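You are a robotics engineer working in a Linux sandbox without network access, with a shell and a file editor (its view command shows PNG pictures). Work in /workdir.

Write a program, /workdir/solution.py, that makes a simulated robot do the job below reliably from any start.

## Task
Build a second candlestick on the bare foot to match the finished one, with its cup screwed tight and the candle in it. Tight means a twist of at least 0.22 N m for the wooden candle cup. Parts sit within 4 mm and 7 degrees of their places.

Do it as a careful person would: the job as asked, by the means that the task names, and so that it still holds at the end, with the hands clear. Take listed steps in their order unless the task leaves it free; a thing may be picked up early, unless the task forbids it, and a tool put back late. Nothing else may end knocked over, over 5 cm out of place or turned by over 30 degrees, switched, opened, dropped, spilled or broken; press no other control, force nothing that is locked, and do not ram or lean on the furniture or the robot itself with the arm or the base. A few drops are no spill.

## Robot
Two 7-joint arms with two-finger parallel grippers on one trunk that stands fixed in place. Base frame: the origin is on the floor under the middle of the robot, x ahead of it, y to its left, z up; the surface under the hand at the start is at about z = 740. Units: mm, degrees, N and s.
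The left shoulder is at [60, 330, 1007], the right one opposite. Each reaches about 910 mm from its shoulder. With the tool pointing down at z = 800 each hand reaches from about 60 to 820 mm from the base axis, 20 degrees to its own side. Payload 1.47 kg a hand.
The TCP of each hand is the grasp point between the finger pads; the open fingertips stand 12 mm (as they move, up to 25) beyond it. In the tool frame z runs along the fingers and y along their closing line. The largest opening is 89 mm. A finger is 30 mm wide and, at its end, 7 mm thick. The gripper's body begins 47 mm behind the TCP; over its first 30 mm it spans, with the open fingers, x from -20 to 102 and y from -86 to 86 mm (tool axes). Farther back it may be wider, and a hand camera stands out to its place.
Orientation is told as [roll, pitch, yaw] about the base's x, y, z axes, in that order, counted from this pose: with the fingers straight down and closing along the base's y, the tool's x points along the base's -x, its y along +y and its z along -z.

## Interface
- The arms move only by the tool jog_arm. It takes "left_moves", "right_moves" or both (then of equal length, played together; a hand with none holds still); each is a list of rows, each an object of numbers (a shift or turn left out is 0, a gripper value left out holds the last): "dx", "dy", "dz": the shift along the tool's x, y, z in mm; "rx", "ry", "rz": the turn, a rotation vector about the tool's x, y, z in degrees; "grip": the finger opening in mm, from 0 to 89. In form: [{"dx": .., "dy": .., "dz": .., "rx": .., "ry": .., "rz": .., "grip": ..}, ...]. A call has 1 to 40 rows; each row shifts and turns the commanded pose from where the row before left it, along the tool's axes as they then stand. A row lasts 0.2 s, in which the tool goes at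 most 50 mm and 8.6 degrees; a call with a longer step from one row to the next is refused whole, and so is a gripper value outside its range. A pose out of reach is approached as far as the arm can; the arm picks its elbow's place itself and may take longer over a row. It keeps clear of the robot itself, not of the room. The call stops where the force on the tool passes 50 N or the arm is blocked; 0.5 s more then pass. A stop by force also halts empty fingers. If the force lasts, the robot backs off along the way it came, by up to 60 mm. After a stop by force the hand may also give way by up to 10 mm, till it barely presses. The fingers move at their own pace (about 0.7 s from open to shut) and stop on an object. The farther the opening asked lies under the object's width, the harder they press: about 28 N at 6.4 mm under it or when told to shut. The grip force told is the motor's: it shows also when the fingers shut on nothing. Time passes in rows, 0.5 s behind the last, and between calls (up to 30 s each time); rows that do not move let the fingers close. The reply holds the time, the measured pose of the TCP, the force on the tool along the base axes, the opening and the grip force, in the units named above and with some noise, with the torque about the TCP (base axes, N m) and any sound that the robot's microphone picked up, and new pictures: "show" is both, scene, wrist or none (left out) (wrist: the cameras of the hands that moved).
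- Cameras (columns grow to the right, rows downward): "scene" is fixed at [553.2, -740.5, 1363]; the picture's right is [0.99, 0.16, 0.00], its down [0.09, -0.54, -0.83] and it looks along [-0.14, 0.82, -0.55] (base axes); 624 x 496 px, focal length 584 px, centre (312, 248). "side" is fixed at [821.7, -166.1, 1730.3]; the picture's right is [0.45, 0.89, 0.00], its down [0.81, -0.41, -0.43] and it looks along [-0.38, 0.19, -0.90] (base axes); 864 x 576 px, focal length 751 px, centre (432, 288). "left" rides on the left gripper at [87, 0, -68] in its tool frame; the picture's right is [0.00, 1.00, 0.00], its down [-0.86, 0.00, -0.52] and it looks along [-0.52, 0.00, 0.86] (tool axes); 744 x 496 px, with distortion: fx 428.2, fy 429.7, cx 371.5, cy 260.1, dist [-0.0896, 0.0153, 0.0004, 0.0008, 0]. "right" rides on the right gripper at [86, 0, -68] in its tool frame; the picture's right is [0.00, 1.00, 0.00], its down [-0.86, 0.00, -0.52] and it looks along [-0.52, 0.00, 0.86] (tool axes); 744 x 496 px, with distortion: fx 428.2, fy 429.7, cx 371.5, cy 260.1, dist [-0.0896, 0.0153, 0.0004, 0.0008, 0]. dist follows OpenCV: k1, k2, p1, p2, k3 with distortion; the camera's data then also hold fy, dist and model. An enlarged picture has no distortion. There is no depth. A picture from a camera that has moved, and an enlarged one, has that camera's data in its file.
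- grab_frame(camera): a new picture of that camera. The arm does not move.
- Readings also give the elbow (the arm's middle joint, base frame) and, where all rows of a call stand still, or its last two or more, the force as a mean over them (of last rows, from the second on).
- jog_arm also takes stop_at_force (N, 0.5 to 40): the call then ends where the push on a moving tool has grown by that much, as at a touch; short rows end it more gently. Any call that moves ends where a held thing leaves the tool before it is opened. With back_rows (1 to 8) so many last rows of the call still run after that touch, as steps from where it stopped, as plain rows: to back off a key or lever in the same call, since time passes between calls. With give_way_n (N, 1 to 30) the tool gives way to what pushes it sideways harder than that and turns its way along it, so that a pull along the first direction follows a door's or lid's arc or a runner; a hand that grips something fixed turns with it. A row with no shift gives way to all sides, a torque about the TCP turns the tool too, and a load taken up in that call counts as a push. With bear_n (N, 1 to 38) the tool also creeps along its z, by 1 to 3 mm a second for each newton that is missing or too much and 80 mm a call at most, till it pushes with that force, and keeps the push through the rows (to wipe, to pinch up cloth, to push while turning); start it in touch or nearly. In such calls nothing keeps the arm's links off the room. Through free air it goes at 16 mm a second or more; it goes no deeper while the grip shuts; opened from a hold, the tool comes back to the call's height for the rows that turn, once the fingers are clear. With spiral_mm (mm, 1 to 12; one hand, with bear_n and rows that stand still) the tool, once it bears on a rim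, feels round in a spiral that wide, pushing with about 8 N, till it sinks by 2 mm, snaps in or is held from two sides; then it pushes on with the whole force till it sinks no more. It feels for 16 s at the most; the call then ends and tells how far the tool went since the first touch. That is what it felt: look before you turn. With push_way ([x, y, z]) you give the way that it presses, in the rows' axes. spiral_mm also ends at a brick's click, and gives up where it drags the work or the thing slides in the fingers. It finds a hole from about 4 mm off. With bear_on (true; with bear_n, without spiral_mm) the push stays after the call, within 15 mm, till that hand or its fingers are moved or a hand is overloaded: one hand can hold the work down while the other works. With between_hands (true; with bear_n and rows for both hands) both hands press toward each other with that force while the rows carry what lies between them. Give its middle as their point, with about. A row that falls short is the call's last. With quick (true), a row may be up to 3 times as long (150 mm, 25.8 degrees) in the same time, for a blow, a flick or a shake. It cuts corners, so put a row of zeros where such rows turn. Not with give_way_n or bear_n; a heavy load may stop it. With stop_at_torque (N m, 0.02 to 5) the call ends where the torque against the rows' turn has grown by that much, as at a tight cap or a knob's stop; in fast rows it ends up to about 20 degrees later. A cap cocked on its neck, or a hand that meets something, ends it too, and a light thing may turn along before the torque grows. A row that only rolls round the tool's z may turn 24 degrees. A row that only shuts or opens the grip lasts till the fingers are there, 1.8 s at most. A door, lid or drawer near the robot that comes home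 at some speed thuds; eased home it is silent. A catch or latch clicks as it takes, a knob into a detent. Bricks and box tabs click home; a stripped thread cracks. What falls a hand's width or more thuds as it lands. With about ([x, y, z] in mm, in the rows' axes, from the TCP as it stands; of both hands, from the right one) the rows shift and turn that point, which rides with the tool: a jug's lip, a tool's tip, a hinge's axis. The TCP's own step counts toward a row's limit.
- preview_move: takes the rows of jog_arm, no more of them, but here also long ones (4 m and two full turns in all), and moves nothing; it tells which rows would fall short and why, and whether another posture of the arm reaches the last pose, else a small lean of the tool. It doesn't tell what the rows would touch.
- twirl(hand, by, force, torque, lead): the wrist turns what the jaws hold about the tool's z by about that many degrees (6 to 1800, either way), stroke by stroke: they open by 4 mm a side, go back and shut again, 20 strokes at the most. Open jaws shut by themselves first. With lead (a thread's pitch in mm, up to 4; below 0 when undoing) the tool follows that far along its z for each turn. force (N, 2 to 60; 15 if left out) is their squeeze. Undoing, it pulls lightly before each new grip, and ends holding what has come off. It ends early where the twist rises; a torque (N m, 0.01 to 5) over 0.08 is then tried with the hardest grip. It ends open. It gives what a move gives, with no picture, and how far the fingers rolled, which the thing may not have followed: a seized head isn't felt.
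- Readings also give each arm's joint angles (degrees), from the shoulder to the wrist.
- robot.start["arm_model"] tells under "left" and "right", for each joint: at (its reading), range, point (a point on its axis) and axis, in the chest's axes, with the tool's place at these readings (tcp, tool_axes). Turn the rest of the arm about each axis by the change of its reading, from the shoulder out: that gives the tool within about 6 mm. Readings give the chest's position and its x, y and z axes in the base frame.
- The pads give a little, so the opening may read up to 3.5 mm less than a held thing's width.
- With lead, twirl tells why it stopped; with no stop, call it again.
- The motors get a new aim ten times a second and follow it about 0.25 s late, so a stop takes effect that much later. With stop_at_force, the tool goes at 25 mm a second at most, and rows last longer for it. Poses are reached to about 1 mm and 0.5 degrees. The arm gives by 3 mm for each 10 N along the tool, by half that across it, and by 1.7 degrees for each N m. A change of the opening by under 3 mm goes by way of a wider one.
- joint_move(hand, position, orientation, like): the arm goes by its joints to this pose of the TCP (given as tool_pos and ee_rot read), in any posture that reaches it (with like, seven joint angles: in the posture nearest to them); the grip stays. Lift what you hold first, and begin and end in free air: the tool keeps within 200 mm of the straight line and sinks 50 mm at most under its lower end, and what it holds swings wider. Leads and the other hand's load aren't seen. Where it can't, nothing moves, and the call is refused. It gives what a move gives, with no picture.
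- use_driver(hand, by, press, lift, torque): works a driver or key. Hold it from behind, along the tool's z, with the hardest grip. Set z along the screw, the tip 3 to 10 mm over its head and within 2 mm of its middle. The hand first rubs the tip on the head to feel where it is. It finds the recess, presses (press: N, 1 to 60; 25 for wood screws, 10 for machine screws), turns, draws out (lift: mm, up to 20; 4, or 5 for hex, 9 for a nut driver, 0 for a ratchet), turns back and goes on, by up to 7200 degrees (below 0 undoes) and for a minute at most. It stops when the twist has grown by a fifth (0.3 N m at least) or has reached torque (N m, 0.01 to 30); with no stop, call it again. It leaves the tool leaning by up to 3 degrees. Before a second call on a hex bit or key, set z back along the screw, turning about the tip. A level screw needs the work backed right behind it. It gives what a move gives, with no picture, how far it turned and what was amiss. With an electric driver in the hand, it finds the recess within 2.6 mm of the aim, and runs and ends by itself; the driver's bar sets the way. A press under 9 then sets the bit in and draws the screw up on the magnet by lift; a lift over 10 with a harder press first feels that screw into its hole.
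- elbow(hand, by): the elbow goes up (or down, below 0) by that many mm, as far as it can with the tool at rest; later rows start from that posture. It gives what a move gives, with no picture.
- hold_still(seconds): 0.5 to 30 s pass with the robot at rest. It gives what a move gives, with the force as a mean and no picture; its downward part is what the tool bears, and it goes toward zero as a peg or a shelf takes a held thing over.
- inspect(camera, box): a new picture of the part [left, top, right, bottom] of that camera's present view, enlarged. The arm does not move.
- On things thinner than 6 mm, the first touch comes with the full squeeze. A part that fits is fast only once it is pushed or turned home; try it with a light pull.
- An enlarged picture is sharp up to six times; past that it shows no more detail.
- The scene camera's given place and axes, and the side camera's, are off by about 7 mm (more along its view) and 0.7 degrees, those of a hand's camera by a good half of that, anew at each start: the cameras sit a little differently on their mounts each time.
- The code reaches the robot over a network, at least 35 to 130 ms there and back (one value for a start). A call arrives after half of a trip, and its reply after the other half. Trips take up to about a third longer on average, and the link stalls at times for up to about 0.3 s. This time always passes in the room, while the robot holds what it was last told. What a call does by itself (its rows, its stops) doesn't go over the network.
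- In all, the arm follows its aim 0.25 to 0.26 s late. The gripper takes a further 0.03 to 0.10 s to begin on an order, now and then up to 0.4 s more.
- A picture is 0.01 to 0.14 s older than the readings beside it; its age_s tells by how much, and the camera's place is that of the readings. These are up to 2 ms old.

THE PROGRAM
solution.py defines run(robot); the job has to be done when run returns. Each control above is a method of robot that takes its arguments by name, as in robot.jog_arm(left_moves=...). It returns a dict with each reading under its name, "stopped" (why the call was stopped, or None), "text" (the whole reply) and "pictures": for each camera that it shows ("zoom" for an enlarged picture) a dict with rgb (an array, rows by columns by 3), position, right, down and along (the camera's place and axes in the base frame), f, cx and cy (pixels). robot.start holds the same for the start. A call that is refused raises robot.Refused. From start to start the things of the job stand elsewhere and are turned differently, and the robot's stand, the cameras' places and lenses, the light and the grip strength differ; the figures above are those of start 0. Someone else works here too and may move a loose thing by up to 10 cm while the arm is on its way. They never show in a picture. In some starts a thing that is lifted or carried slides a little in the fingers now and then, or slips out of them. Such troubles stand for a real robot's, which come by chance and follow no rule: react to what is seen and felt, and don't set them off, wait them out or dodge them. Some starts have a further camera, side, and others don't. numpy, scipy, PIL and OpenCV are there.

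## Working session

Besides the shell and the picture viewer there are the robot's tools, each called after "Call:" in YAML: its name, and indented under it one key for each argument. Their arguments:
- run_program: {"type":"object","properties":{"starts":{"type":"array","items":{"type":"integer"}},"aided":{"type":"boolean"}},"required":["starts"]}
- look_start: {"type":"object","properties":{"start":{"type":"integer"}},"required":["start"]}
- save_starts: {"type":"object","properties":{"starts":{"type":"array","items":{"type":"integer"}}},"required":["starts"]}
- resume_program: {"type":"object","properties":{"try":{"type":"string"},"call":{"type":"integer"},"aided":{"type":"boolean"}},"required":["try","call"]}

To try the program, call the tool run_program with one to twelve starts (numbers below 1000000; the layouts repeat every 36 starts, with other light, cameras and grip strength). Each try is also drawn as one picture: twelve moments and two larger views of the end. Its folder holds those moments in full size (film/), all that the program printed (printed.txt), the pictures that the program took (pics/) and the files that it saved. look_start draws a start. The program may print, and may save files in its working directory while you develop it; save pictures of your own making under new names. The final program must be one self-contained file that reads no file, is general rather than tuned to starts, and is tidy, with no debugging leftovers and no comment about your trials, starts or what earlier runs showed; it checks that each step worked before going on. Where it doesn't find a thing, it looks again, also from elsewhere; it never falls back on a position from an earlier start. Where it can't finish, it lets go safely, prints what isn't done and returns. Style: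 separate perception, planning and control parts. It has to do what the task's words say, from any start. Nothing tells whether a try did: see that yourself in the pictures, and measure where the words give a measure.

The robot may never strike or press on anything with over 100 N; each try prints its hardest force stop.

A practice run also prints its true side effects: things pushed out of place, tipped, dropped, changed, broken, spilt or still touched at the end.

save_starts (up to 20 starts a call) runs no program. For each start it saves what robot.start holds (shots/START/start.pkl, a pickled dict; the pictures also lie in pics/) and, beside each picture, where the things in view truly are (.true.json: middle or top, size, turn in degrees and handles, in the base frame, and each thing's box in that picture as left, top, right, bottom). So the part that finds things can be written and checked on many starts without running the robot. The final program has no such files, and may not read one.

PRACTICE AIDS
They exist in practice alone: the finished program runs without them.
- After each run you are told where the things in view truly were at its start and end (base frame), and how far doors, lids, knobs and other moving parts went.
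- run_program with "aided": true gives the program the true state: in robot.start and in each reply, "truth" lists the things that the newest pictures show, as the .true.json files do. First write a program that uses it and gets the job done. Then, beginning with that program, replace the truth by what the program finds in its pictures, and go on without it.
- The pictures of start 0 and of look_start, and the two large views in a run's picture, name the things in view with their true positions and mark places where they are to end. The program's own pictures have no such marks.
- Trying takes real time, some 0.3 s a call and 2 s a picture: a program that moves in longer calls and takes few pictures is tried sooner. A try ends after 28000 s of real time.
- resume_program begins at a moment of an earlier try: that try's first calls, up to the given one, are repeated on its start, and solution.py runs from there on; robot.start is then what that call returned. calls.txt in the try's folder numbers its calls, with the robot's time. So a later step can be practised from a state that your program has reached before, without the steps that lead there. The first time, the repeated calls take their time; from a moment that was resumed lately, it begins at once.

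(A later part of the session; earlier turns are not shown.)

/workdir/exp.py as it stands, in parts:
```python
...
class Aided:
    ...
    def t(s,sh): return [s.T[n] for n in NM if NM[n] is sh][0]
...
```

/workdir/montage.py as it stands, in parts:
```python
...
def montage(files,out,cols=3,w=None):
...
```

```bash
cd /workdir && cat exp.py exp2.py tools_truth.py devlib.py t_plan.py montage.py
```

```text
import pickle
NM={'candlestick foot':FOOT,'boxwood ring':RING,'turned bell':BELL,'long twist':LONG,'wooden bead':BEAD,'short twist':SHORT,'wooden collar':COLLAR,'small pillar candle':CANDLE,'wooden candle cup':CUP}
class LogLink(Link):
    log=[]
    def call(s,control,**a):
        r=super().call(control,**a)
        if r.get('stopped'): print('     [',control,round(r.get('t',0),1),r['stopped'][:110],']')
        if r.get('pictures'): s.log.append((s.tag,{k:v for k,v in s.readings.items() if k!='arm_model'}))
        return r
class Aided:
    def __init__(s,robot):
        np.set_printoptions(precision=1,suppress=True,linewidth=150)
        s.link=LogLink(robot); s.link.tag='start'; s.H={h:Hand(s.link,h) for h in HANDS}; s.T={}; s.take(robot.start); s.done=[]; s.z=30
    def take(s,r):
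        for t in r.get('truth',[]): s.T[t['name']]=t
    def look(s,cam,tag=''):
        s.link.tag=tag; s.take(s.link.call('grab_frame',camera=cam))
    def t(s,sh): return [s.T[n] for n in NM if NM[n] is sh][0]
    def base(s,sh):
        t=s.t(sh); return np.array([*t['centre'][:2],t['foot_top_z'][0]],float)
    def say(s,sh,tag): t=s.t(sh); print('   ',tag,sh.name,t['centre'],'tilt',t['tilt'],'yaw',t['yaw'],t['foot_top_z'])
    def posts(s,h,skip=(),foot=True):
        P=[]
        for n,t in s.T.items():
            c=t['centre']
            if n=='finished candlestick': P+=[(c[0],c[1],60,740,775),(c[0],c[1],30,740,1025)]
            elif NM.get(n) is FOOT:
                P+=[(c[0],c[1],4,740,939.5)]
                if foot: P+=[(c[0],c[1],60,740,754),(c[0],c[1],27,740,768)]
            elif NM.get(n) not in skip and (foot or NM.get(n) not in s.done): P.append((c[0],c[1],t['size'][0]/2,*t['foot_top_z']))
        o=s.H['left' if h=='right' else 'right']
        return P+o.planner.posts_of_arm(o.planner.parked)
    def park(s,h):
        o=s.H['left' if h=='right' else 'right']
        P=s.posts(h)[:-9]+o.planner.posts_of_arm(o.posture)
        if np.abs(s.H[h].posture-s.H[h].planner.parked).max()>8: s.H[h].travel(s.H[h].planner.parked,P)
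    def plan(s,sh,seat):
        best=None; f=s.base(FOOT)
        for h in HANDS:
            for lean in ((40,50) if sh is not CUP else (0,)):
                for side in ((-1,1) if sh is RING else (0,)):
                    g=Grasp.on(sh,lean,side)
                    if g is None: continue
                    A=s.H[h].planner.stances(g,s.base(sh),100,g.gape,s.posts(h,[sh]))
                    if not A: continue
                    P=s.posts(h,[sh],False)
                    if sh in (CUP,CANDLE): P=[p for p in P if p[2]!=4]
                    B=s.H[h].planner.stances(g,f+UP*seat,max(235-seat,45),sh.width+8,P)
                    for a in A[:8]:
                        for b in B[:8]:
                            c=a.cost+b.cost+np.abs(a.top-b.top).max()*0.02+(lean==50)*2
                            if best is None or c<best[0]: best=(c,h,g,a,b)
        return best
    def pick(s,sh,h,g,a):
        H=s.H[h]; s.park('left' if h=='right' else 'right'); H.grip(g.gape)
        b0=s.base(sh)
        H.travel(a.top,s.posts(h))
        s.look('side'); 
        if np.linalg.norm(s.base(sh)-b0)>5: print('   MOVED',b0,s.base(sh)); return False
        p,R=g.tool_pose(s.base(sh),a.heading)
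        H.glide(p+UP*55,R); s.look(h,'hover '+sh.name)
        if np.linalg.norm(s.base(sh)-b0)>5: print('   MOVED low',b0,s.base(sh)); H.glide(p+UP*100,R); return False
        H.glide(p+UP*8,R,stop_at_force=8); H.settle(p,R,0.6,stop_at_force=6)
        s.look(h,'low '+sh.name)
        if np.linalg.norm(s.base(sh)-b0)>5: print('   MOVED lowest',b0,s.base(sh)); H.glide(p+UP*100,R); return False
        H.grip(0)
        if H.opening<sh.width-6:
            s.look(h,'missed'); print('   MISSED',b0,s.base(sh),a.heading); H.grip(g.gape); H.glide(p+UP*100,R); s.look('side'); return False
        H.grasp=g
        g.anchor=H.rotation.T@(s.base(sh)-H.position); 
        if sh is not RING: g.anchor[1]=0
        print('   held',H.opening,H.reading('grip_force'),g.anchor)
        H.glide(p+UP*100,R)
        return True
    def stack(s,sh):
        seat={RING:27,CANDLE:209}.get(sh,s.z)
        for i in range(3):
            c,h,g,a,b=s.plan(sh,seat); print(sh.name,h,g.lean,round(a.heading),round(b.heading),a.top,b.top,'t',s.link.readings['t'])
            if s.pick(sh,h,g,a): break
        H=s.H[h]
        try: H.travel(b.top,s.posts(h,[sh]))
        except Setback as e: print(e,s.link.readings['text'][-400:],H.position); s.look('scene'); s.look('side'); s.say(sh,'dropped'); return False
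        pass; 
        f=s.base(FOOT)
        entry=199.5 if sh is not CANDLE else 219
        p,R=g.tool_pose(f+UP*(entry+12),b.heading)
        H.settle(p,R); s.look(h,'over '+sh.name); s.say(sh,'aligned')
        if H.opening<sh.width-6: print('LOST'); s.look('scene'); s.say(sh,'lost'); return False
        H.settle(p-UP*9,R)
        level=lambda:(H.position+H.rotation@g.anchor)[2]-740
        if sh is CUP: return H,g
        H.glide(p-UP*24,R,step=2,stop_at_force=3)
        if level()>entry-7:
            H.press(4,3,spiral_mm=4); print('   spiral',level())
        if level()>seat+8:
            q=H.position; q[2]=g.tool_pose(f+UP*(seat+6),b.heading)[0][2]
            H.glide(q,R,step=10,stop_at_force=8)
        H.glide(H.position-UP*(level()-seat+4),R,step=1.5,stop_at_force=3); print('   seat level',level())
        
        H.grip(H.opening+9); H.grasp=None
        H.glide(H.position+UP*(entry+40-level()),R); s.look('scene'); s.say(sh,'released')
        s.done.append(sh)
        if sh is not RING: s.z+=sh.height
        return True
def run(robot):
    A=Aided(robot); H=A.H['left']; np.set_printoptions(precision=2,suppress=True)
    def tq(n=4): return np.mean([(A.link.call('hold_still',seconds=0.5),H.reading('ft_torque')[2])[1] for i in range(n)])
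    def rep(tag):
        A.look('scene'); print(tag,round(A.link.readings['t'],1),H.position,'J7',H.posture[6],'F',H.reading('contact_force'),'T',H.reading('ft_torque')[2],'cup',A.t(CUP)['centre'],A.t(CUP)['yaw'],'foot',A.t(FOOT)['centre'],A.t(FOOT)['yaw'],'rel',(A.t(FOOT)['yaw']-A.t(CUP)['yaw'])%360)
    axis=A.base(FOOT)
    def regrip(z,j7=160):
        H.grip(66); d=j7-H.posture[6]; n=max(1,int(abs(d)/22)+1)
        H.jog([{'rz':-d/n}]*n)
        R=H.rotation; R=tool_rotation(np.degrees(np.arctan2(-R[1,0],-R[0,0])),0)
        H.settle(np.r_[A.base(FOOT)[:2],z],R,0.4); H.grip(0)
    rep('start')
    for i in range(7):
        n=int((H.posture[6]+162)/20)
        st=H.jog([{'rz':20.}]*n,bear_n=4,stop_at_torque=0.1); rep('stroke')
        regrip(A.t(CUP)['centre'][2]+22)
        if st: break
    def null(f):
        for k in range(3):
            H.jog([{'dz':0.}]*3,bear_n=f,bear_on=True)
            F=H.reading('contact_force'); print('   side',F,H.position)
            if np.hypot(*F[:2])<2.5: break
            d=H.rotation.T@np.array([F[0],F[1],0])*0.13
            H.jog([{'dx':d[0],'dy':d[1]}],bear_n=f)
    for f,give in ((20,None),(30,None),(30,3),(30,6)):
        o={'give_way_n':give} if give else {}
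        H.jog([{'dz':0.}]*4,bear_n=f,**o); rep(f'pressed {f} {give}')
        for k in range(3):
            H.jog([{'rz':2.5}]*4,bear_n=f,**o); rep(f'   turn10')
        regrip(966,100); rep('regrip')
import json,glob,pickle
def truth(s):
    T={}
    for f in sorted(glob.glob(f'/workdir/shots/{s}/pics/*.true.json')):
        for t in json.load(open(f))['things']:
            T.setdefault(t['name'],t)
    return T
def start(s): return pickle.load(open(f'/workdir/shots/{s}/start.pkl','rb'))
import numpy as np, pickle, math
from scipy.spatial.transform import Rotation as Rot
R0=np.diag([-1.,1,-1])
def rotm(rpy): return Rot.from_euler('xyz',rpy,degrees=True).as_matrix()@R0
def rpy(R): return Rot.from_matrix(R@R0.T).as_euler('xyz',degrees=True)
def proj(c,p):
    d=np.array(p,float)-c['position']
    z=d@c['along']
    x,y=(d@c['right'])/z,(d@c['down'])/z
    if 'dist' in c:
        k1,k2,p1,p2,k3=c['dist']; r2=x*x+y*y; g=1+k1*r2+k2*r2*r2+k3*r2**3
        x,y=x*g+2*p1*x*y+p2*(r2+2*x*x), y*g+p1*(r2+2*y*y)+2*p2*x*y
    return np.array([c['cx']+c['f']*x, c['cy']+c.get('fy',c['f'])*y]), c['f']/z
class Dev:
    def __init__(s,robot):
        s.r=robot; s.last=robot.start; s.log=[]
    def pose(s,h): return np.array(s.last[h+'_tool_pos'],float), rotm(s.last[h+'_ee_rot'])
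    def rows(s,h,p1,R1,step=45,turn=8,grip=None):
        p0,R0_=s.pose(h); rv=Rot.from_matrix(R0_.T@R1).as_rotvec()
        n=max(1,math.ceil(np.linalg.norm(p1-p0)/step),math.ceil(np.degrees(np.linalg.norm(rv))/turn))
        out=[]
        for i in range(n):
            Ri=R0_@Rot.from_rotvec(rv*i/n).as_matrix(); d=Ri.T@(p1-p0)/n; w=np.degrees(rv)/n
            row=dict(dx=d[0],dy=d[1],dz=d[2],rx=w[0],ry=w[1],rz=w[2])
            if grip is not None: row['grip']=grip
            out.append({k:float(v) for k,v in row.items()})
        return out
    def jog(s,h,rows,**k):
        s.last=s.r.jog_arm(**{h+'_moves':rows},**k); s.log.append(s.last); return s.last
    def move(s,h,p,R=None,step=45,turn=8,grip=None,**k):
        p=np.array(p,float); R=s.pose(h)[1] if R is None else R
        rows=s.rows(h,p,R,step,turn,grip)
        for i in range(0,len(rows),40):
            r=s.jog(h,rows[i:i+40],**k)
            if r['stopped']: break
        q,Q=s.pose(h)
        print('move',h,np.round(p,1),'err',np.round(q-p,1),round(np.degrees(Rot.from_matrix(Q.T@R).magnitude()),2),'stop',r['stopped'],'F',r[h+'_contact_force'],'open',r[h+'_opening'],'J',r[h+'_joint angles'])
        return r
    def zoom(s,cam,c,p,half):
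        H,W=c['rgb'].shape[:2]
        uv,k=proj(c,p); h=half*k
        box=[int(max(0,uv[0]-h)),int(max(0,uv[1]-h)),int(min(W,uv[0]+h)),int(min(H,uv[1]+h))]
        r=s.r.inspect(camera=cam,box=box); s.log.append(r); return r
    def frame(s,cam):
        r=s.r.grab_frame(camera=cam); s.log.append(r); return r
    def save(s,name='log.pkl'): pickle.dump(s.log,open(name,'wb'))
class Kin:
    def __init__(s,start,h):
        m=start['arm_model'][h]; c=np.array(start['chest position'])
        s.at=np.radians(m['at']); s.rng=np.radians(m['range']); s.pt=np.array(m['point'])+c
        a=np.array(m['axis'],float); s.ax=a/np.linalg.norm(a,axis=1)[:,None]
        s.tcp=np.array(m['tcp'])+c; s.R=Rot.from_matrix(np.array(m['tool_axes']).T).as_matrix()
    def fk(s,q):
        R=np.eye(3); t=np.zeros(3); P=[];A=[]
        for i in range(7):
            P.append(R@s.pt[i]+t); A.append(R@s.ax[i])
            r=Rot.from_rotvec(s.ax[i]*(q[i]-s.at[i])).as_matrix()
            t=t+R@(s.pt[i]-r@s.pt[i]); R=R@r
        return R@s.tcp+t,R@s.R,np.array(P),np.array(A)
    def ik(s,p,R,q0,pref=None,it=60):
        q=np.array(q0,float)
        for k in range(it):
            x,Q,P,A=s.fk(q)
            e=np.r_[(p-x)/300,Rot.from_matrix(R@Q.T).as_rotvec()]
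            J=np.vstack([np.cross(A,x-P).T/300,A.T])
            Ji=J.T@np.linalg.inv(J@J.T+1e-4*np.eye(6)); dq=Ji@e
            if pref is not None and k<it-8:
                g=np.zeros(7); g[2]=pref-q[2]
                dq+=0.3*(np.eye(7)-Ji@J)@g
            q=q+dq*min(1,0.3/max(1e-9,abs(dq).max()))
        q=(q+np.pi)%(2*np.pi)-np.pi
        return q,np.linalg.norm(e)
def lean(yaw,tilt): return Rot.from_euler('ZY',[yaw,-tilt],degrees=True).as_matrix()@R0
def tip(o): return 12+55*(np.sqrt(1-(0.6448-(88.9-o)/110)**2)-0.7644)
SH={'left':np.array([60,330.]),'right':np.array([60,-330.])}
def radial(h,p): return np.degrees(np.arctan2(*(np.array(p[:2])-SH[h])[::-1]))
def jmove(d,h,p,R):
    K=Kin(d.r.start,h); sg=1 if h=='left' else -1
    best=None
    for q7 in (-100,100):
        q,e=K.ik(np.array(p,float),R,np.radians([-sg*radial(h,p),10,0,100,0,60,q7]),0)
        m=min((q-K.rng[:,0]).min(),(K.rng[:,1]-q).min())
        if e<1e-2 and q[5]>0 and (best is None or m>best[0]): best=(m,q)
    t0=d.last['t']
    d.last=d.r.joint_move(hand=h,position=[float(v) for v in p],orientation=[float(v) for v in rpy(R)],like=[float(v) for v in np.degrees(best[1])]); d.log.append(d.last)
    print('jmove',h,np.round(d.pose(h)[0]-p,1),'want',np.degrees(best[1]).round(0),'got',d.last[h+'_joint angles'],'dt',round(d.last['t']-t0,1),d.last['stopped'])
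def tr(r,name):
    for t in r.get('truth',[]):
        if name in t['name']: print('   truth',t['name'],t['centre'],t['tilt'],t['yaw'],t['foot_top_z'])
import time,sys
exec(''.join(open(f'/workdir/src/{f}.py').read() for f in ('a_head','b_parts','e_plan')))
from tools_truth import *
NM={'candlestick foot':FOOT,'boxwood ring':RING,'turned bell':BELL,'long twist':LONG,'wooden bead':BEAD,'short twist':SHORT,'wooden collar':COLLAR,'small pillar candle':CANDLE,'wooden candle cup':CUP}
for s in range(36):
    st=start(s); T=truth(s); t0=time.time()
    PL={h:Planner(ArmModel(st['arm_model'][h],np.array(st['chest position']))) for h in HANDS}
    pos={NM[n]:np.r_[t['centre'][:2],740.] for n,t in T.items() if n in NM}
    fixed=[]
    if 'finished candlestick' in T:
        c=T['finished candlestick']['centre']; fixed+=[(c[0],c[1],60,740,775),(c[0],c[1],30,740,1025)]
    f=pos.pop(FOOT); z=28; out=[]
    for sh in (RING,BELL,LONG,BEAD,SHORT,COLLAR,CUP,CANDLE):
        p=pos.pop(sh)
        posts=fixed+[(q[0],q[1],o.radius,740,740+o.height) for o,q in pos.items()]
        rod=[(f[0],f[1],4,740,939.5)]
        footp=[(f[0],f[1],60,740,757),(f[0],f[1],28,740,740+z)]+rod
        seat=z if sh is not CANDLE else 207
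        best=None; anypick=False
        for h in HANDS:
            other=PL['left' if h=='right' else 'right']; op=other.posts_of_arm(other.parked)
            for lean in ((40,50) if sh is not CUP else (0,)):
              for side in ((-1,1) if sh is RING else (0,)):
                g=Grasp.on(sh,lean,side)
                if g is None: continue
                A=PL[h].stances(g,p,100,g.gape,posts+footp+op)
                if not A: continue
                anypick=True
                B=PL[h].stances(g,f+UP*seat,max(225-seat,40),sh.width+8,posts+op+(rod if sh not in (CUP,CANDLE) else []))
                if B and (best is None or A[0].cost+B[0].cost<best[0]): best=(A[0].cost+B[0].cost,h[0],lean)
        if best is None:
            ok=[(h[0],l) for h in HANDS for l in (-30,-45,-58) for g in [Grasp.on(sh,l,1 if sh is RING else 0)] if g and PL[h].stances(g,p,60,g.gape,posts+footp)]
            out.append(f'**{sh.name[:5]}:{anypick}{ok[:2]}')
        else: out.append(f'{sh.name[:4]}:{best[1]}{best[2]}/{best[0]:.0f}')
        if sh is not RING: z+=sh.height
    print(s,' '.join(out),round(time.time()-t0,1))
import sys,cv2,numpy as np
def montage(files,out,cols=3,w=None):
    ims=[cv2.imread(f) if isinstance(f,str) else f for f in files]
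    w=w or ims[0].shape[1]
    h=int(round(ims[0].shape[0]*w/ims[0].shape[1]))
    o=[]
    for f,im in zip(files,ims):
        s=min(w/im.shape[1],h/im.shape[0])
        r=cv2.resize(im,None,fx=s,fy=s,interpolation=cv2.INTER_AREA if s<1 else cv2.INTER_CUBIC)[:h,:w]
        c=np.zeros((h,w,3),np.uint8); c[:r.shape[0],:r.shape[1]]=r
        if isinstance(f,str): cv2.putText(c,f.split('/')[-1][:-4],(4,14),0,0.45,(0,255,255),1)
        o.append(c)
    while len(o)%cols: o.append(np.zeros_like(o[0]))
    cv2.imwrite(out,np.vstack([np.hstack(o[i:i+cols]) for i in range(0,len(o),cols)]))
if __name__=='__main__':
    montage(sys.argv[4:],sys.argv[1],int(sys.argv[2]),int(sys.argv[3]))
```

View /workdir/start0/pics/000_side.png

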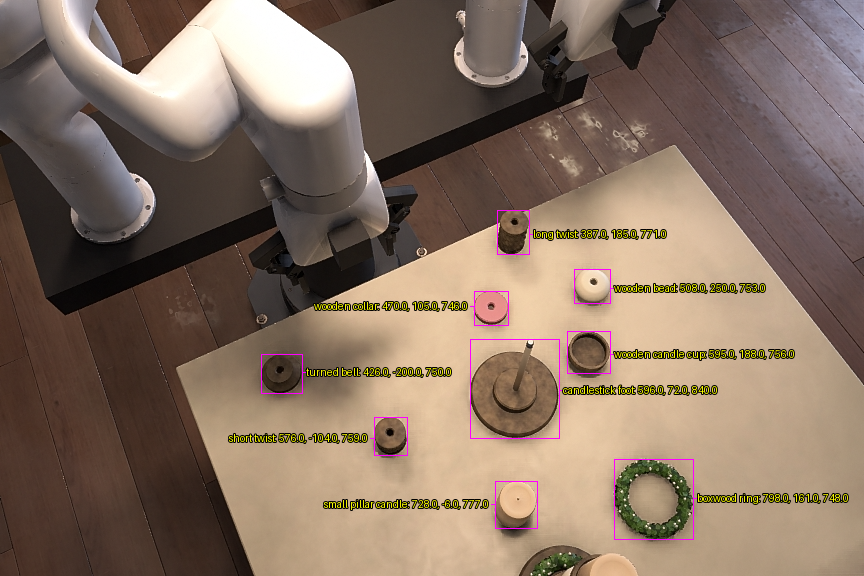

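View /workdir/start0/pics/000_scene.png

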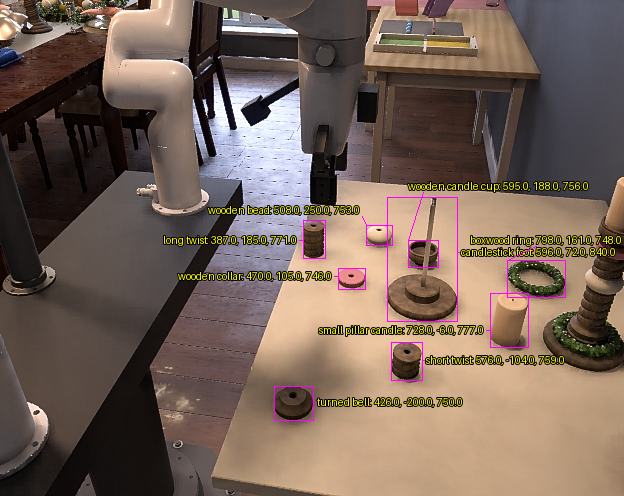

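```bash
cd /workdir && ls runs && python3 -c "
import pickle
for s in (0,3,5,6):
    L=pickle.load(open(f'runs/014_start{s}/log.pkl','rb'))
    print(s,[(i,t,list(r['pictures'])) for i,(t,r) in enumerate(L)])
r=L[0][1]
print(r.keys())
print({k:(v if k!='rgb' else v.shape) for k,v in list(r['pictures'].values())[0].items()})
print(r['truth'][0])
"
```

```text
002_start1
004_start16
005_start16
006_start0
007_start0
008_start0
009_start0
010_start1
011_start1
012_start1
013_start1
014_start0
014_start3
014_start5
014_start6
015_start6
016_start6
0 [(0, 'survey', ['left']), (1, 'survey', ['right']), (2, 'parked', ['side']), (3, 'parked', ['scene']), (4, '', ['side']), (5, 'hover ring', ['left']), (6, 'low ring', ['left']), (7, 'over ring', ['left']), (8, '', ['scene']), (9, '', ['side']), (10, 'hover bell', ['left']), (11, 'low bell', ['left']), (12, 'over bell', ['left']), (13, '', ['scene']), (14, '', ['side']), (15, 'hover long twist', ['right']), (16, 'low long twist', ['right']), (17, 'over long twist', ['right']), (18, '', ['scene']), (19, '', ['side']), (20, 'hover bead', ['right']), (21, 'low bead', ['right']), (22, 'over bead', ['right']), (23, '', ['scene']), (24, '', ['side']), (25, 'hover short twist', ['left']), (26, 'low short twist', ['left']), (27, 'over short twist', ['left']), (28, '', ['scene']), (29, '', ['side']), (30, 'hover collar', ['right']), (31, 'low collar', ['right']), (32, 'over collar', ['right']), (33, '', ['scene']), (34, '', ['side']), (35, 'hover cup', ['left']), (36, 'low cup', ['left']), (37, 'over cup', ['left']), (38, '', ['scene']), (39, '', ['scene']), (40, '', ['scene']), (41, '', ['scene'])]
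3 [(0, 'survey', ['left']), (1, 'survey', ['right']), (2, 'parked', ['side']), (3, 'parked', ['scene']), (4, '', ['side']), (5, 'hover ring', ['left']), (6, 'low ring', ['left']), (7, 'over ring', ['left']), (8, '', ['scene']), (9, '', ['side']), (10, 'hover bell', ['right']), (11, 'low bell', ['right']), (12, 'over bell', ['right']), (13, '', ['scene']), (14, '', ['side']), (15, 'hover long twist', ['left']), (16, 'low long twist', ['left']), (17, 'over long twist', ['left']), (18, '', ['scene']), (19, '', ['side']), (20, 'hover bead', ['left']), (21, 'low bead', ['left']), (22, 'over bead', ['left']), (23, '', ['scene']), (24, '', ['side']), (25, 'hover short twist', ['right']), (26, 'low short twist', ['right']), (27, 'over short twist', ['right']), (28, '', ['scene']), (29, '', ['side']), (30, 'hover collar', ['left']), (31, 'low collar', ['left']), (32, '', ['side']), (33, 'hover collar', ['right']), (34, 'low collar', ['right']), (35, 'over collar', ['right']), (36, '', ['scene']), (37, '', ['side']), (38, 'hover cup', ['right']), (39, 'low cup', ['right']), (40, 'over cup', ['right']), (41, '', ['scene']), (42, '', ['scene']), (43, '', ['scene']), (44, '', ['scene'])]
5 [(0, 'survey', ['left']), (1, 'survey', ['right']), (2, 'parked', ['side']), (3, 'parked', ['scene']), (4, '', ['side']), (5, 'hover ring', ['left']), (6, 'low ring', ['left']), (7, '', ['scene']), (8, '', ['side'])]
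6 [(0, 'survey', ['left']), (1, 'survey', ['right']), (2, 'parked', ['side']), (3, 'parked', ['scene']), (4, '', ['side']), (5, 'hover ring', ['right']), (6, 'low ring', ['right']), (7, 'over ring', ['right']), (8, '', ['scene']), (9, '', ['side']), (10, 'hover bell', ['right']), (11, 'low bell', ['right']), (12, 'over bell', ['right']), (13, '', ['scene']), (14, '', ['side']), (15, 'hover long twist', ['left']), (16, 'low long twist', ['left']), (17, 'over long twist', ['left']), (18, '', ['scene']), (19, '', ['side']), (20, 'hover bead', ['left']), (21, 'low bead', ['left']), (22, 'over bead', ['left']), (23, '', ['scene']), (24, '', ['side']), (25, 'hover short twist', ['right']), (26, 'low short twist', ['right']), (27, 'over short twist', ['right']), (28, '', ['scene']), (29, '', ['side']), (30, 'hover collar', ['left']), (31, 'low collar', ['left']), (32, 'over collar', ['left']), (33, '', ['scene']), (34, '', ['side']), (35, 'hover cup', ['left']), (36, 'low cup', ['left']), (37, 'over cup', ['left']), (38, '', ['scene']), (39, '', ['scene']), (40, '', ['scene']), (41, '', ['scene'])]
dict_keys(['stopped', 'text', 't', 'left_tool_pos', 'left_ee_rot', 'left_contact_force', 'left_ft_torque', 'left_opening', 'left_grip_force', 'left_joint angles', 'left_elbow', 'right_tool_pos', 'right_ee_rot', 'right_contact_force', 'right_ft_torque', 'right_opening', 'right_grip_force', 'right_joint angles', 'right_elbow', 'chest position', 'chest axes', 'truth', 'pictures', 'taken'])
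{'position': array([ 259.3,  266. , 1262.6]), 'right': array([-0.0457,  0.9987, -0.0221]), 'down': array([0.8147, 0.05  , 0.5779]), 'along': array([ 0.5782,  0.0083, -0.8158]), 'f': 428.2, 'cx': 371.5, 'cy': 260.1, 'fy': 429.7, 'dist': array([-0.0896,  0.0153,  0.0004,  0.0008,  0.    ]), 'model': 'radial', 'age_s': 0.047, 'rgb': (496, 744, 3)}
{'name': 'candlestick foot', 'centre': [547.0, -3.0, 840.0], 'size': [120.0, 120.0, 200.0], 'yaw': 174.0, 'tilt': 0, 'foot_top_z': [740.0, 939.0]}
```

```bash
cd /workdir && python3 -c "
import pickle,cv2
from montage import montage
ims=[]
for s in (0,3,5,6):
    L=pickle.load(open(f'runs/014_start{s}/log.pkl','rb'))
    for i in (0,1): ims.append(list(L[i][1]['pictures'].values())[0]['rgb'][...,::-1].copy())
montage(ims,'my/survey.png',2,744)
L=pickle.load(open(f'runs/014_start6/log.pkl','rb'))
ims=[list(r['pictures'].values())[0]['rgb'][...,::-1].copy() for t,r in L if t.split(' ')[0] in ('hover','low','over') and list(r['pictures'])[0] in ('left','right')]
montage(ims[:12],'my/close.png',3,620)
montage(ims[12:],'my/close2.png',3,620)
"
```

```text
(no output)
```

View /workdir/my/survey.png

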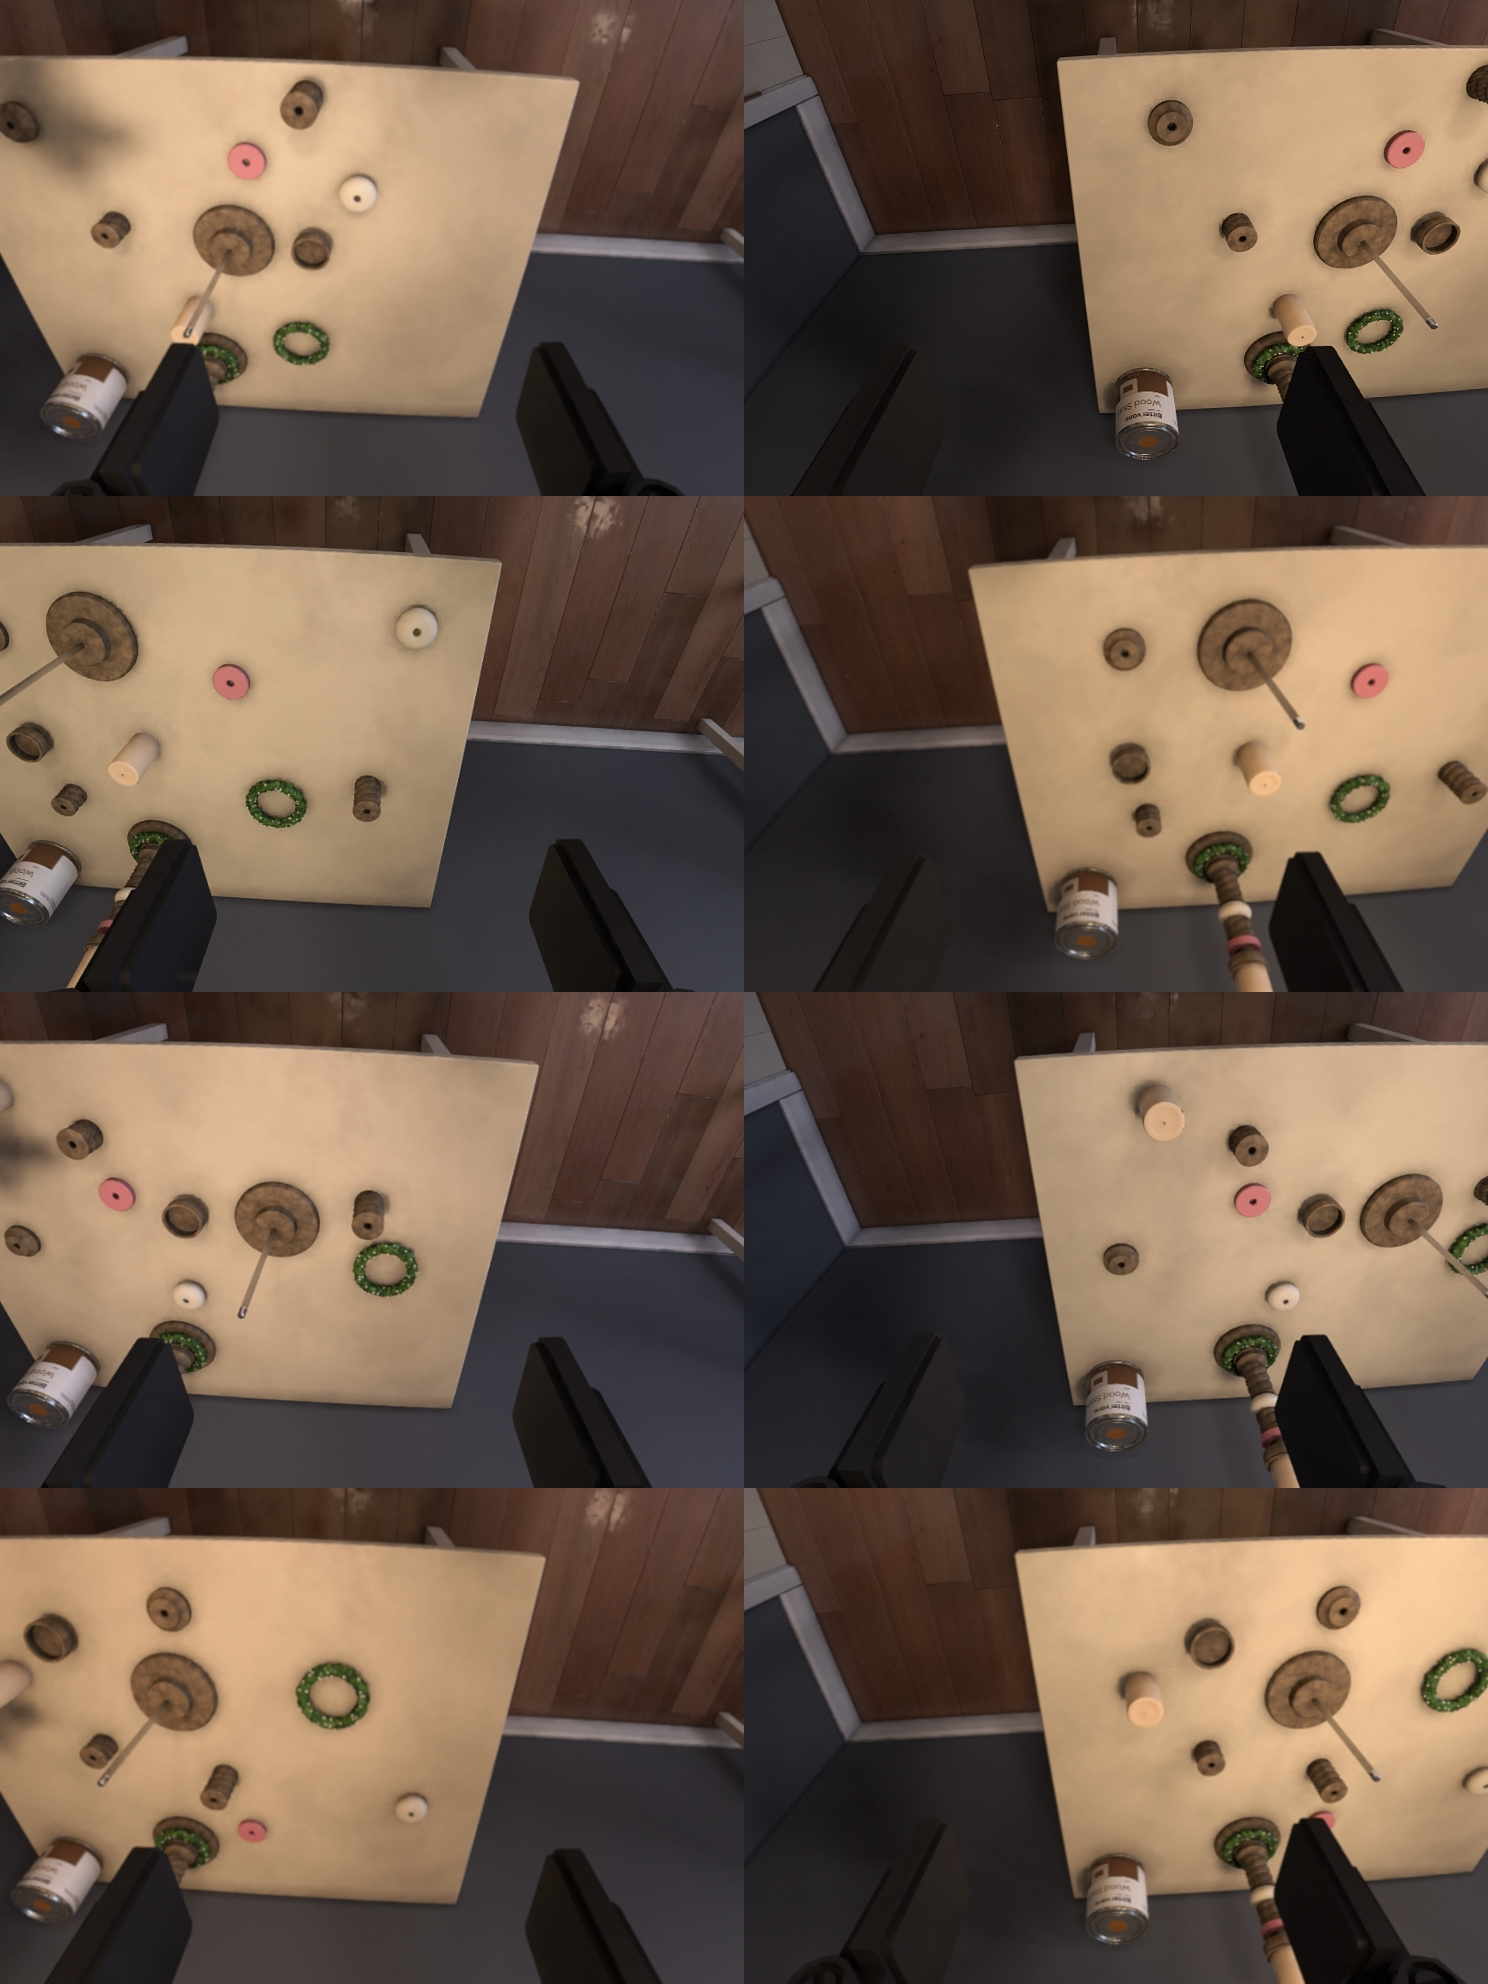

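View /workdir/my/close.png

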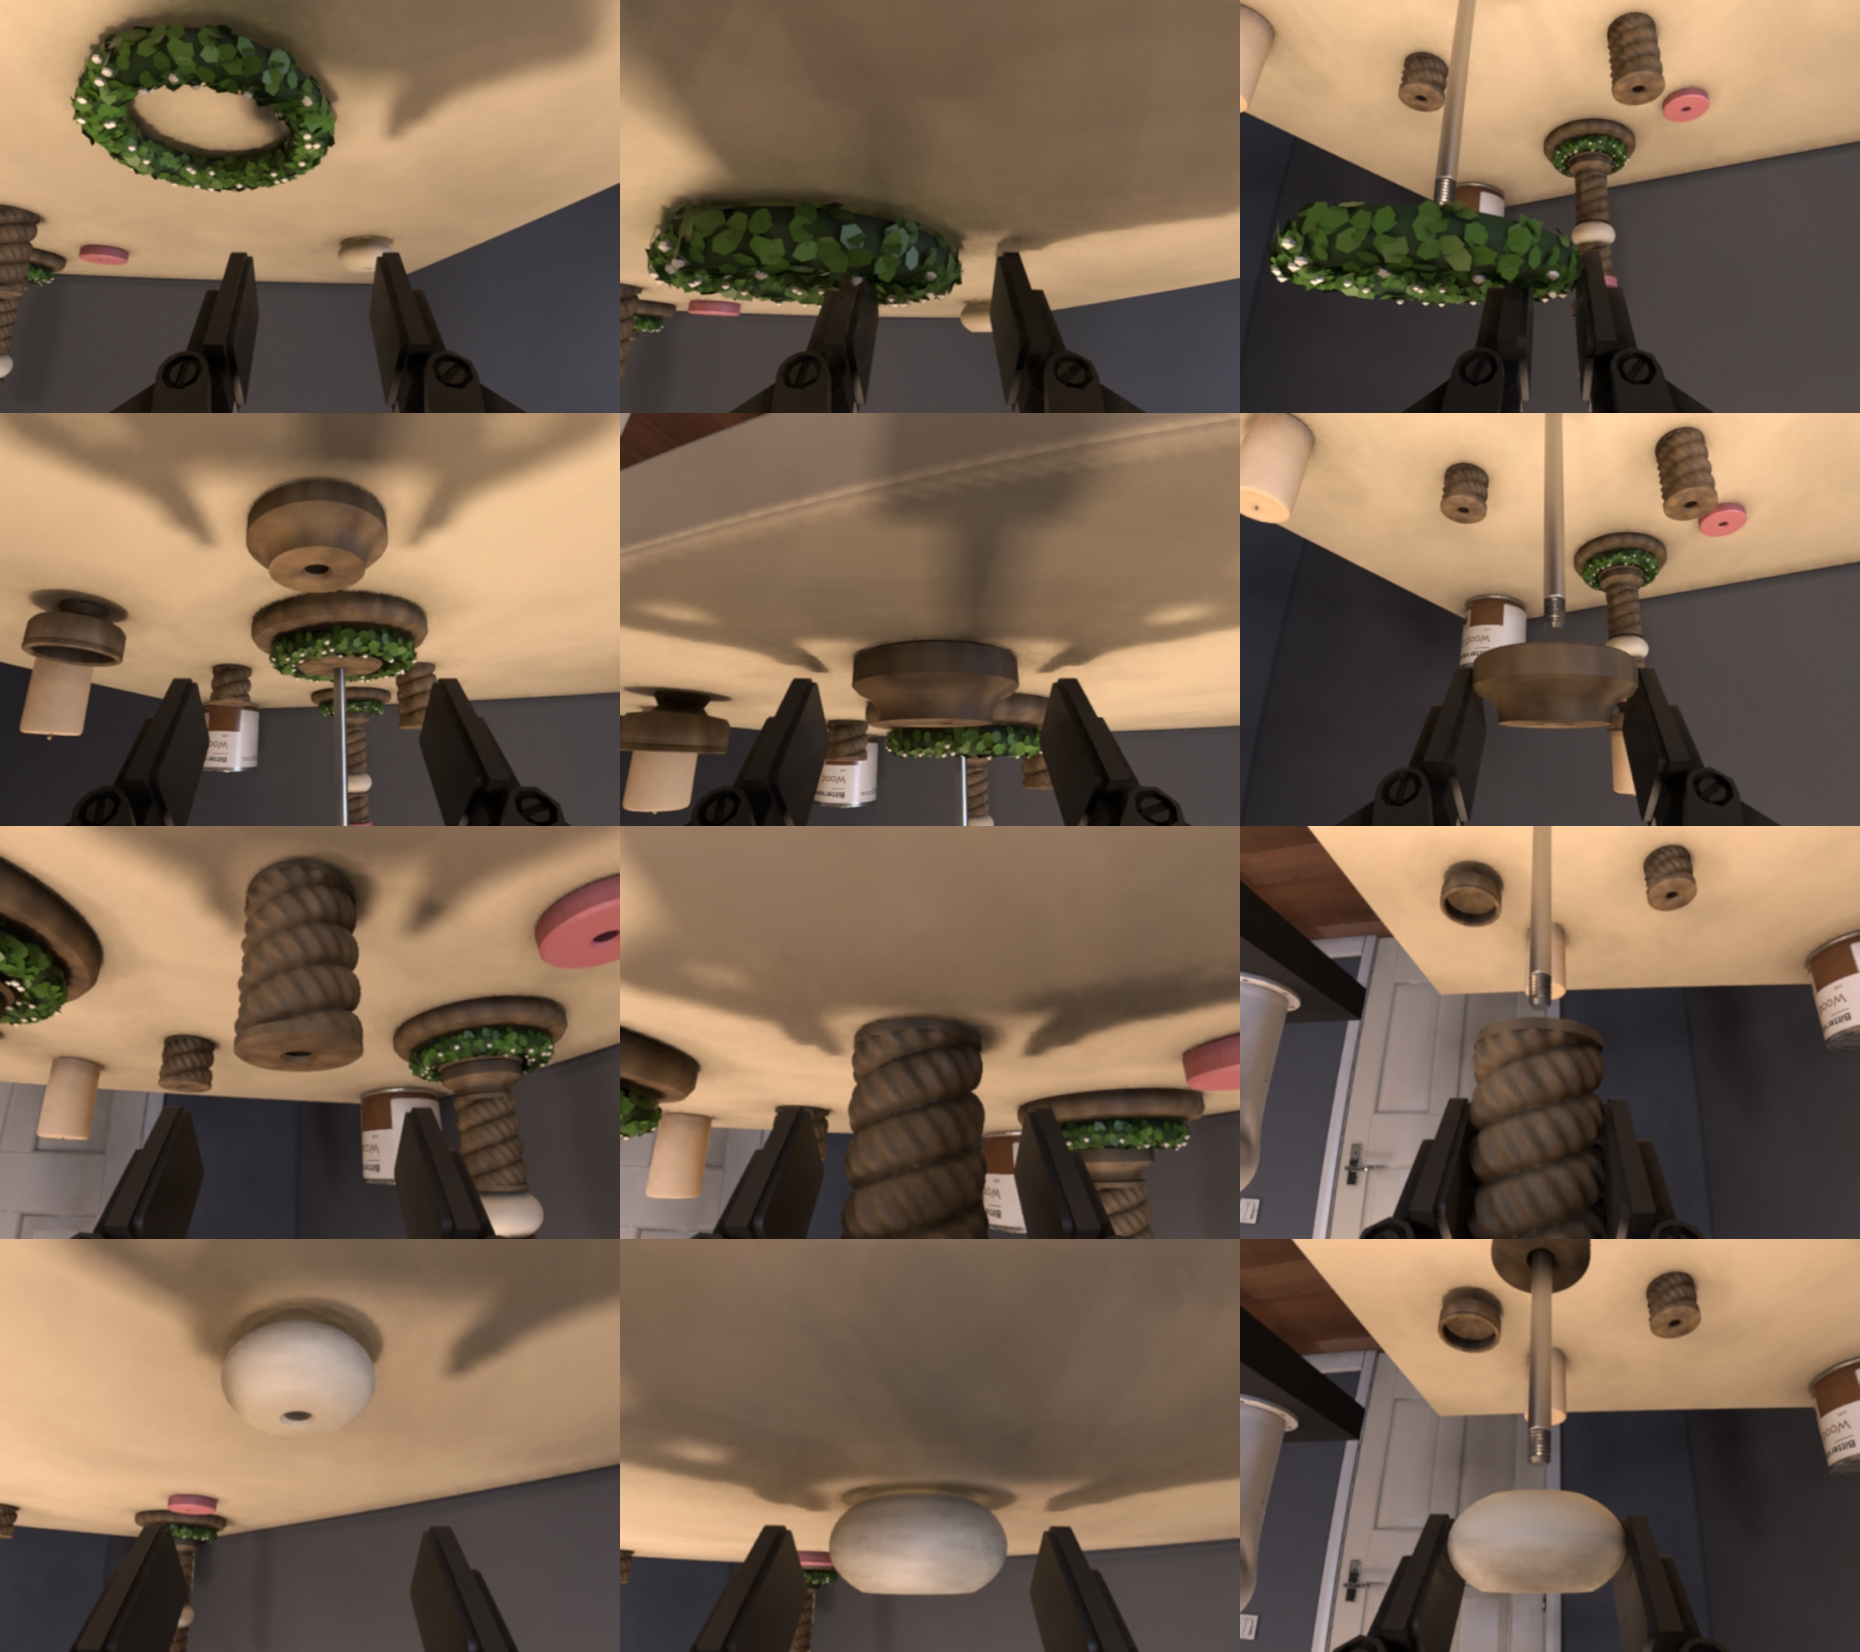

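View /workdir/my/close2.png

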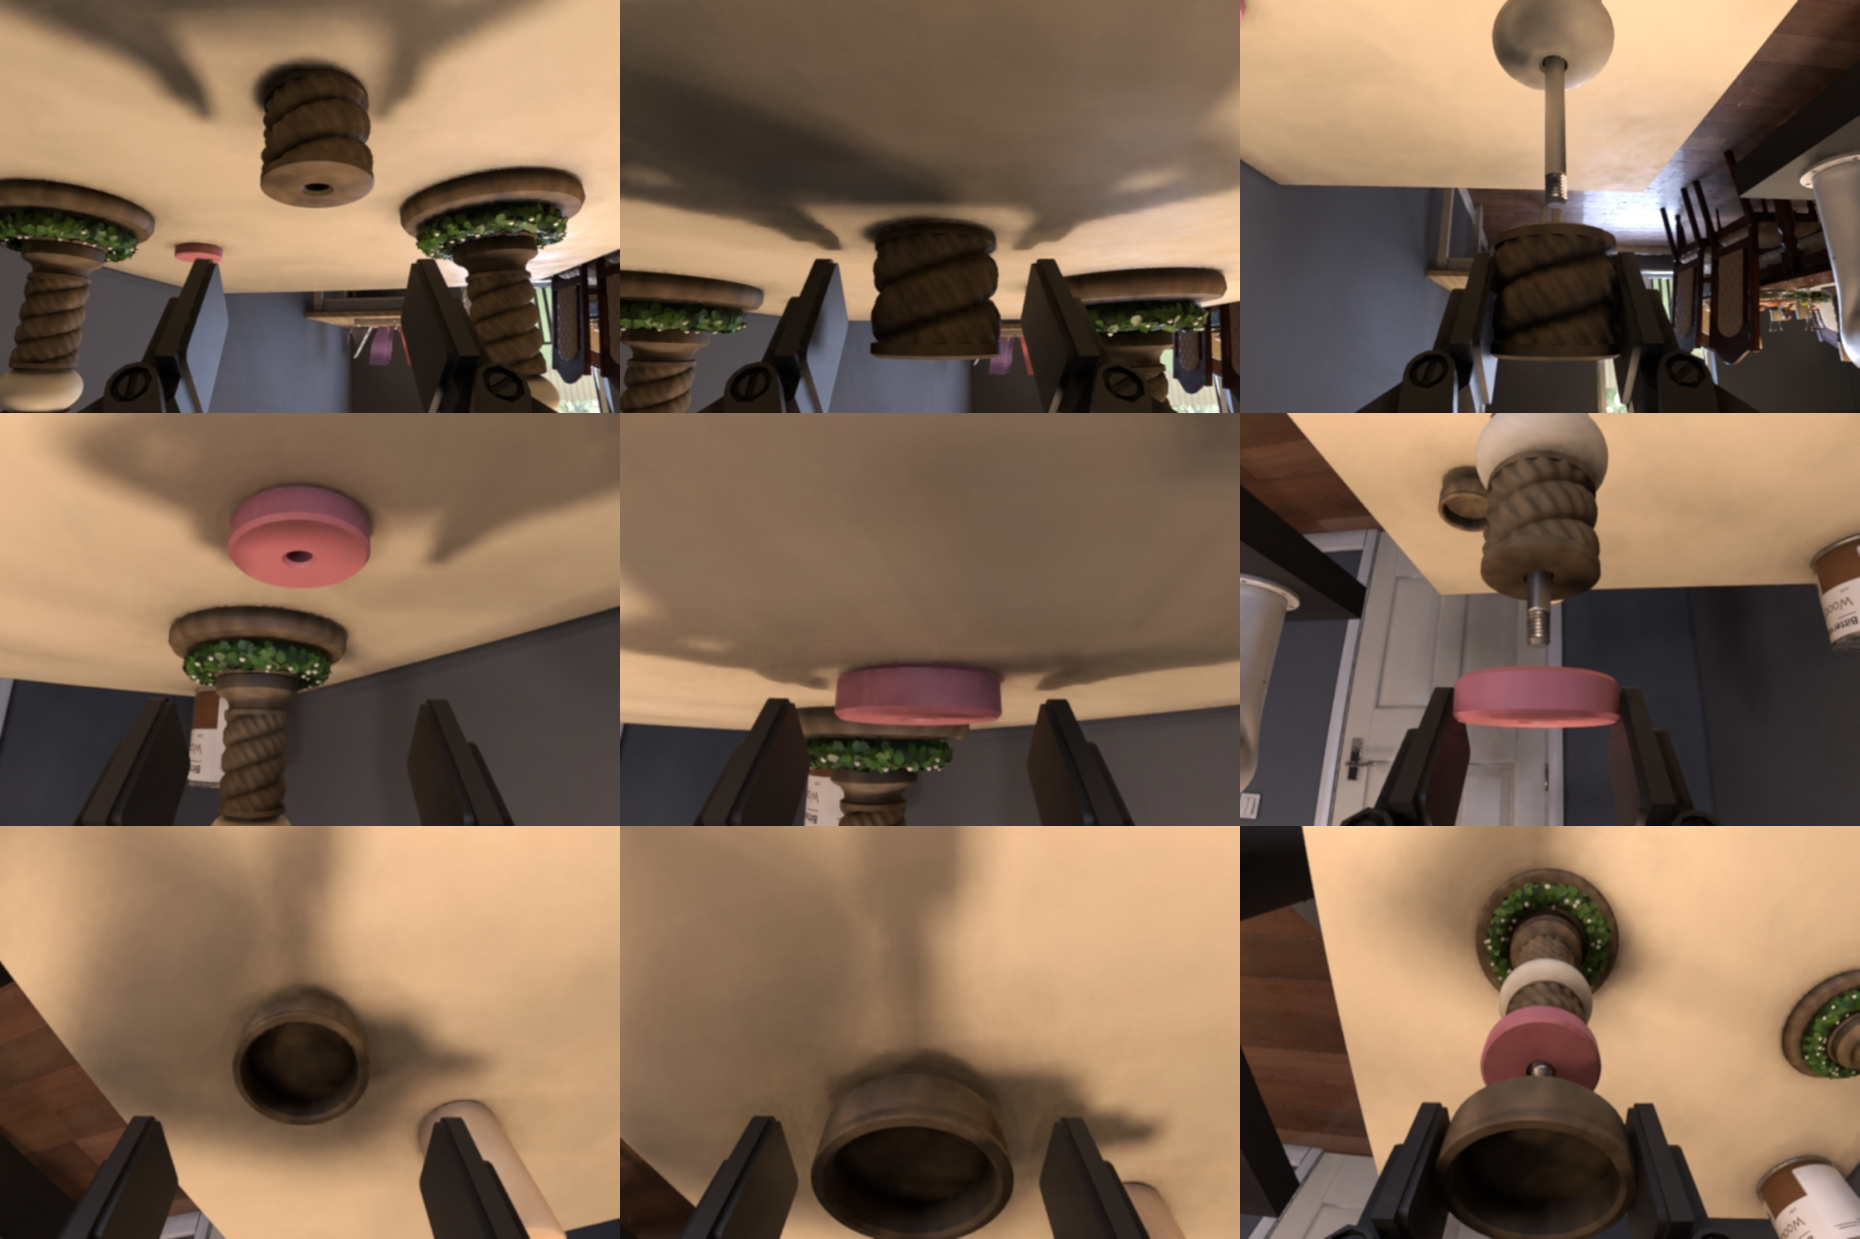

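```bash
cd /workdir
ls runs/004_start16/pics | grep png; python3 montage.py my/z.png 5 380 $(ls runs/004_start16/pics/*.png | head -20)
```

```text
000_left.png
000_right.png
000_scene.png
000_side.png
001_zoom.png
002_zoom.png
003_zoom.png
004_zoom.png
005_zoom.png
006_zoom.png
```

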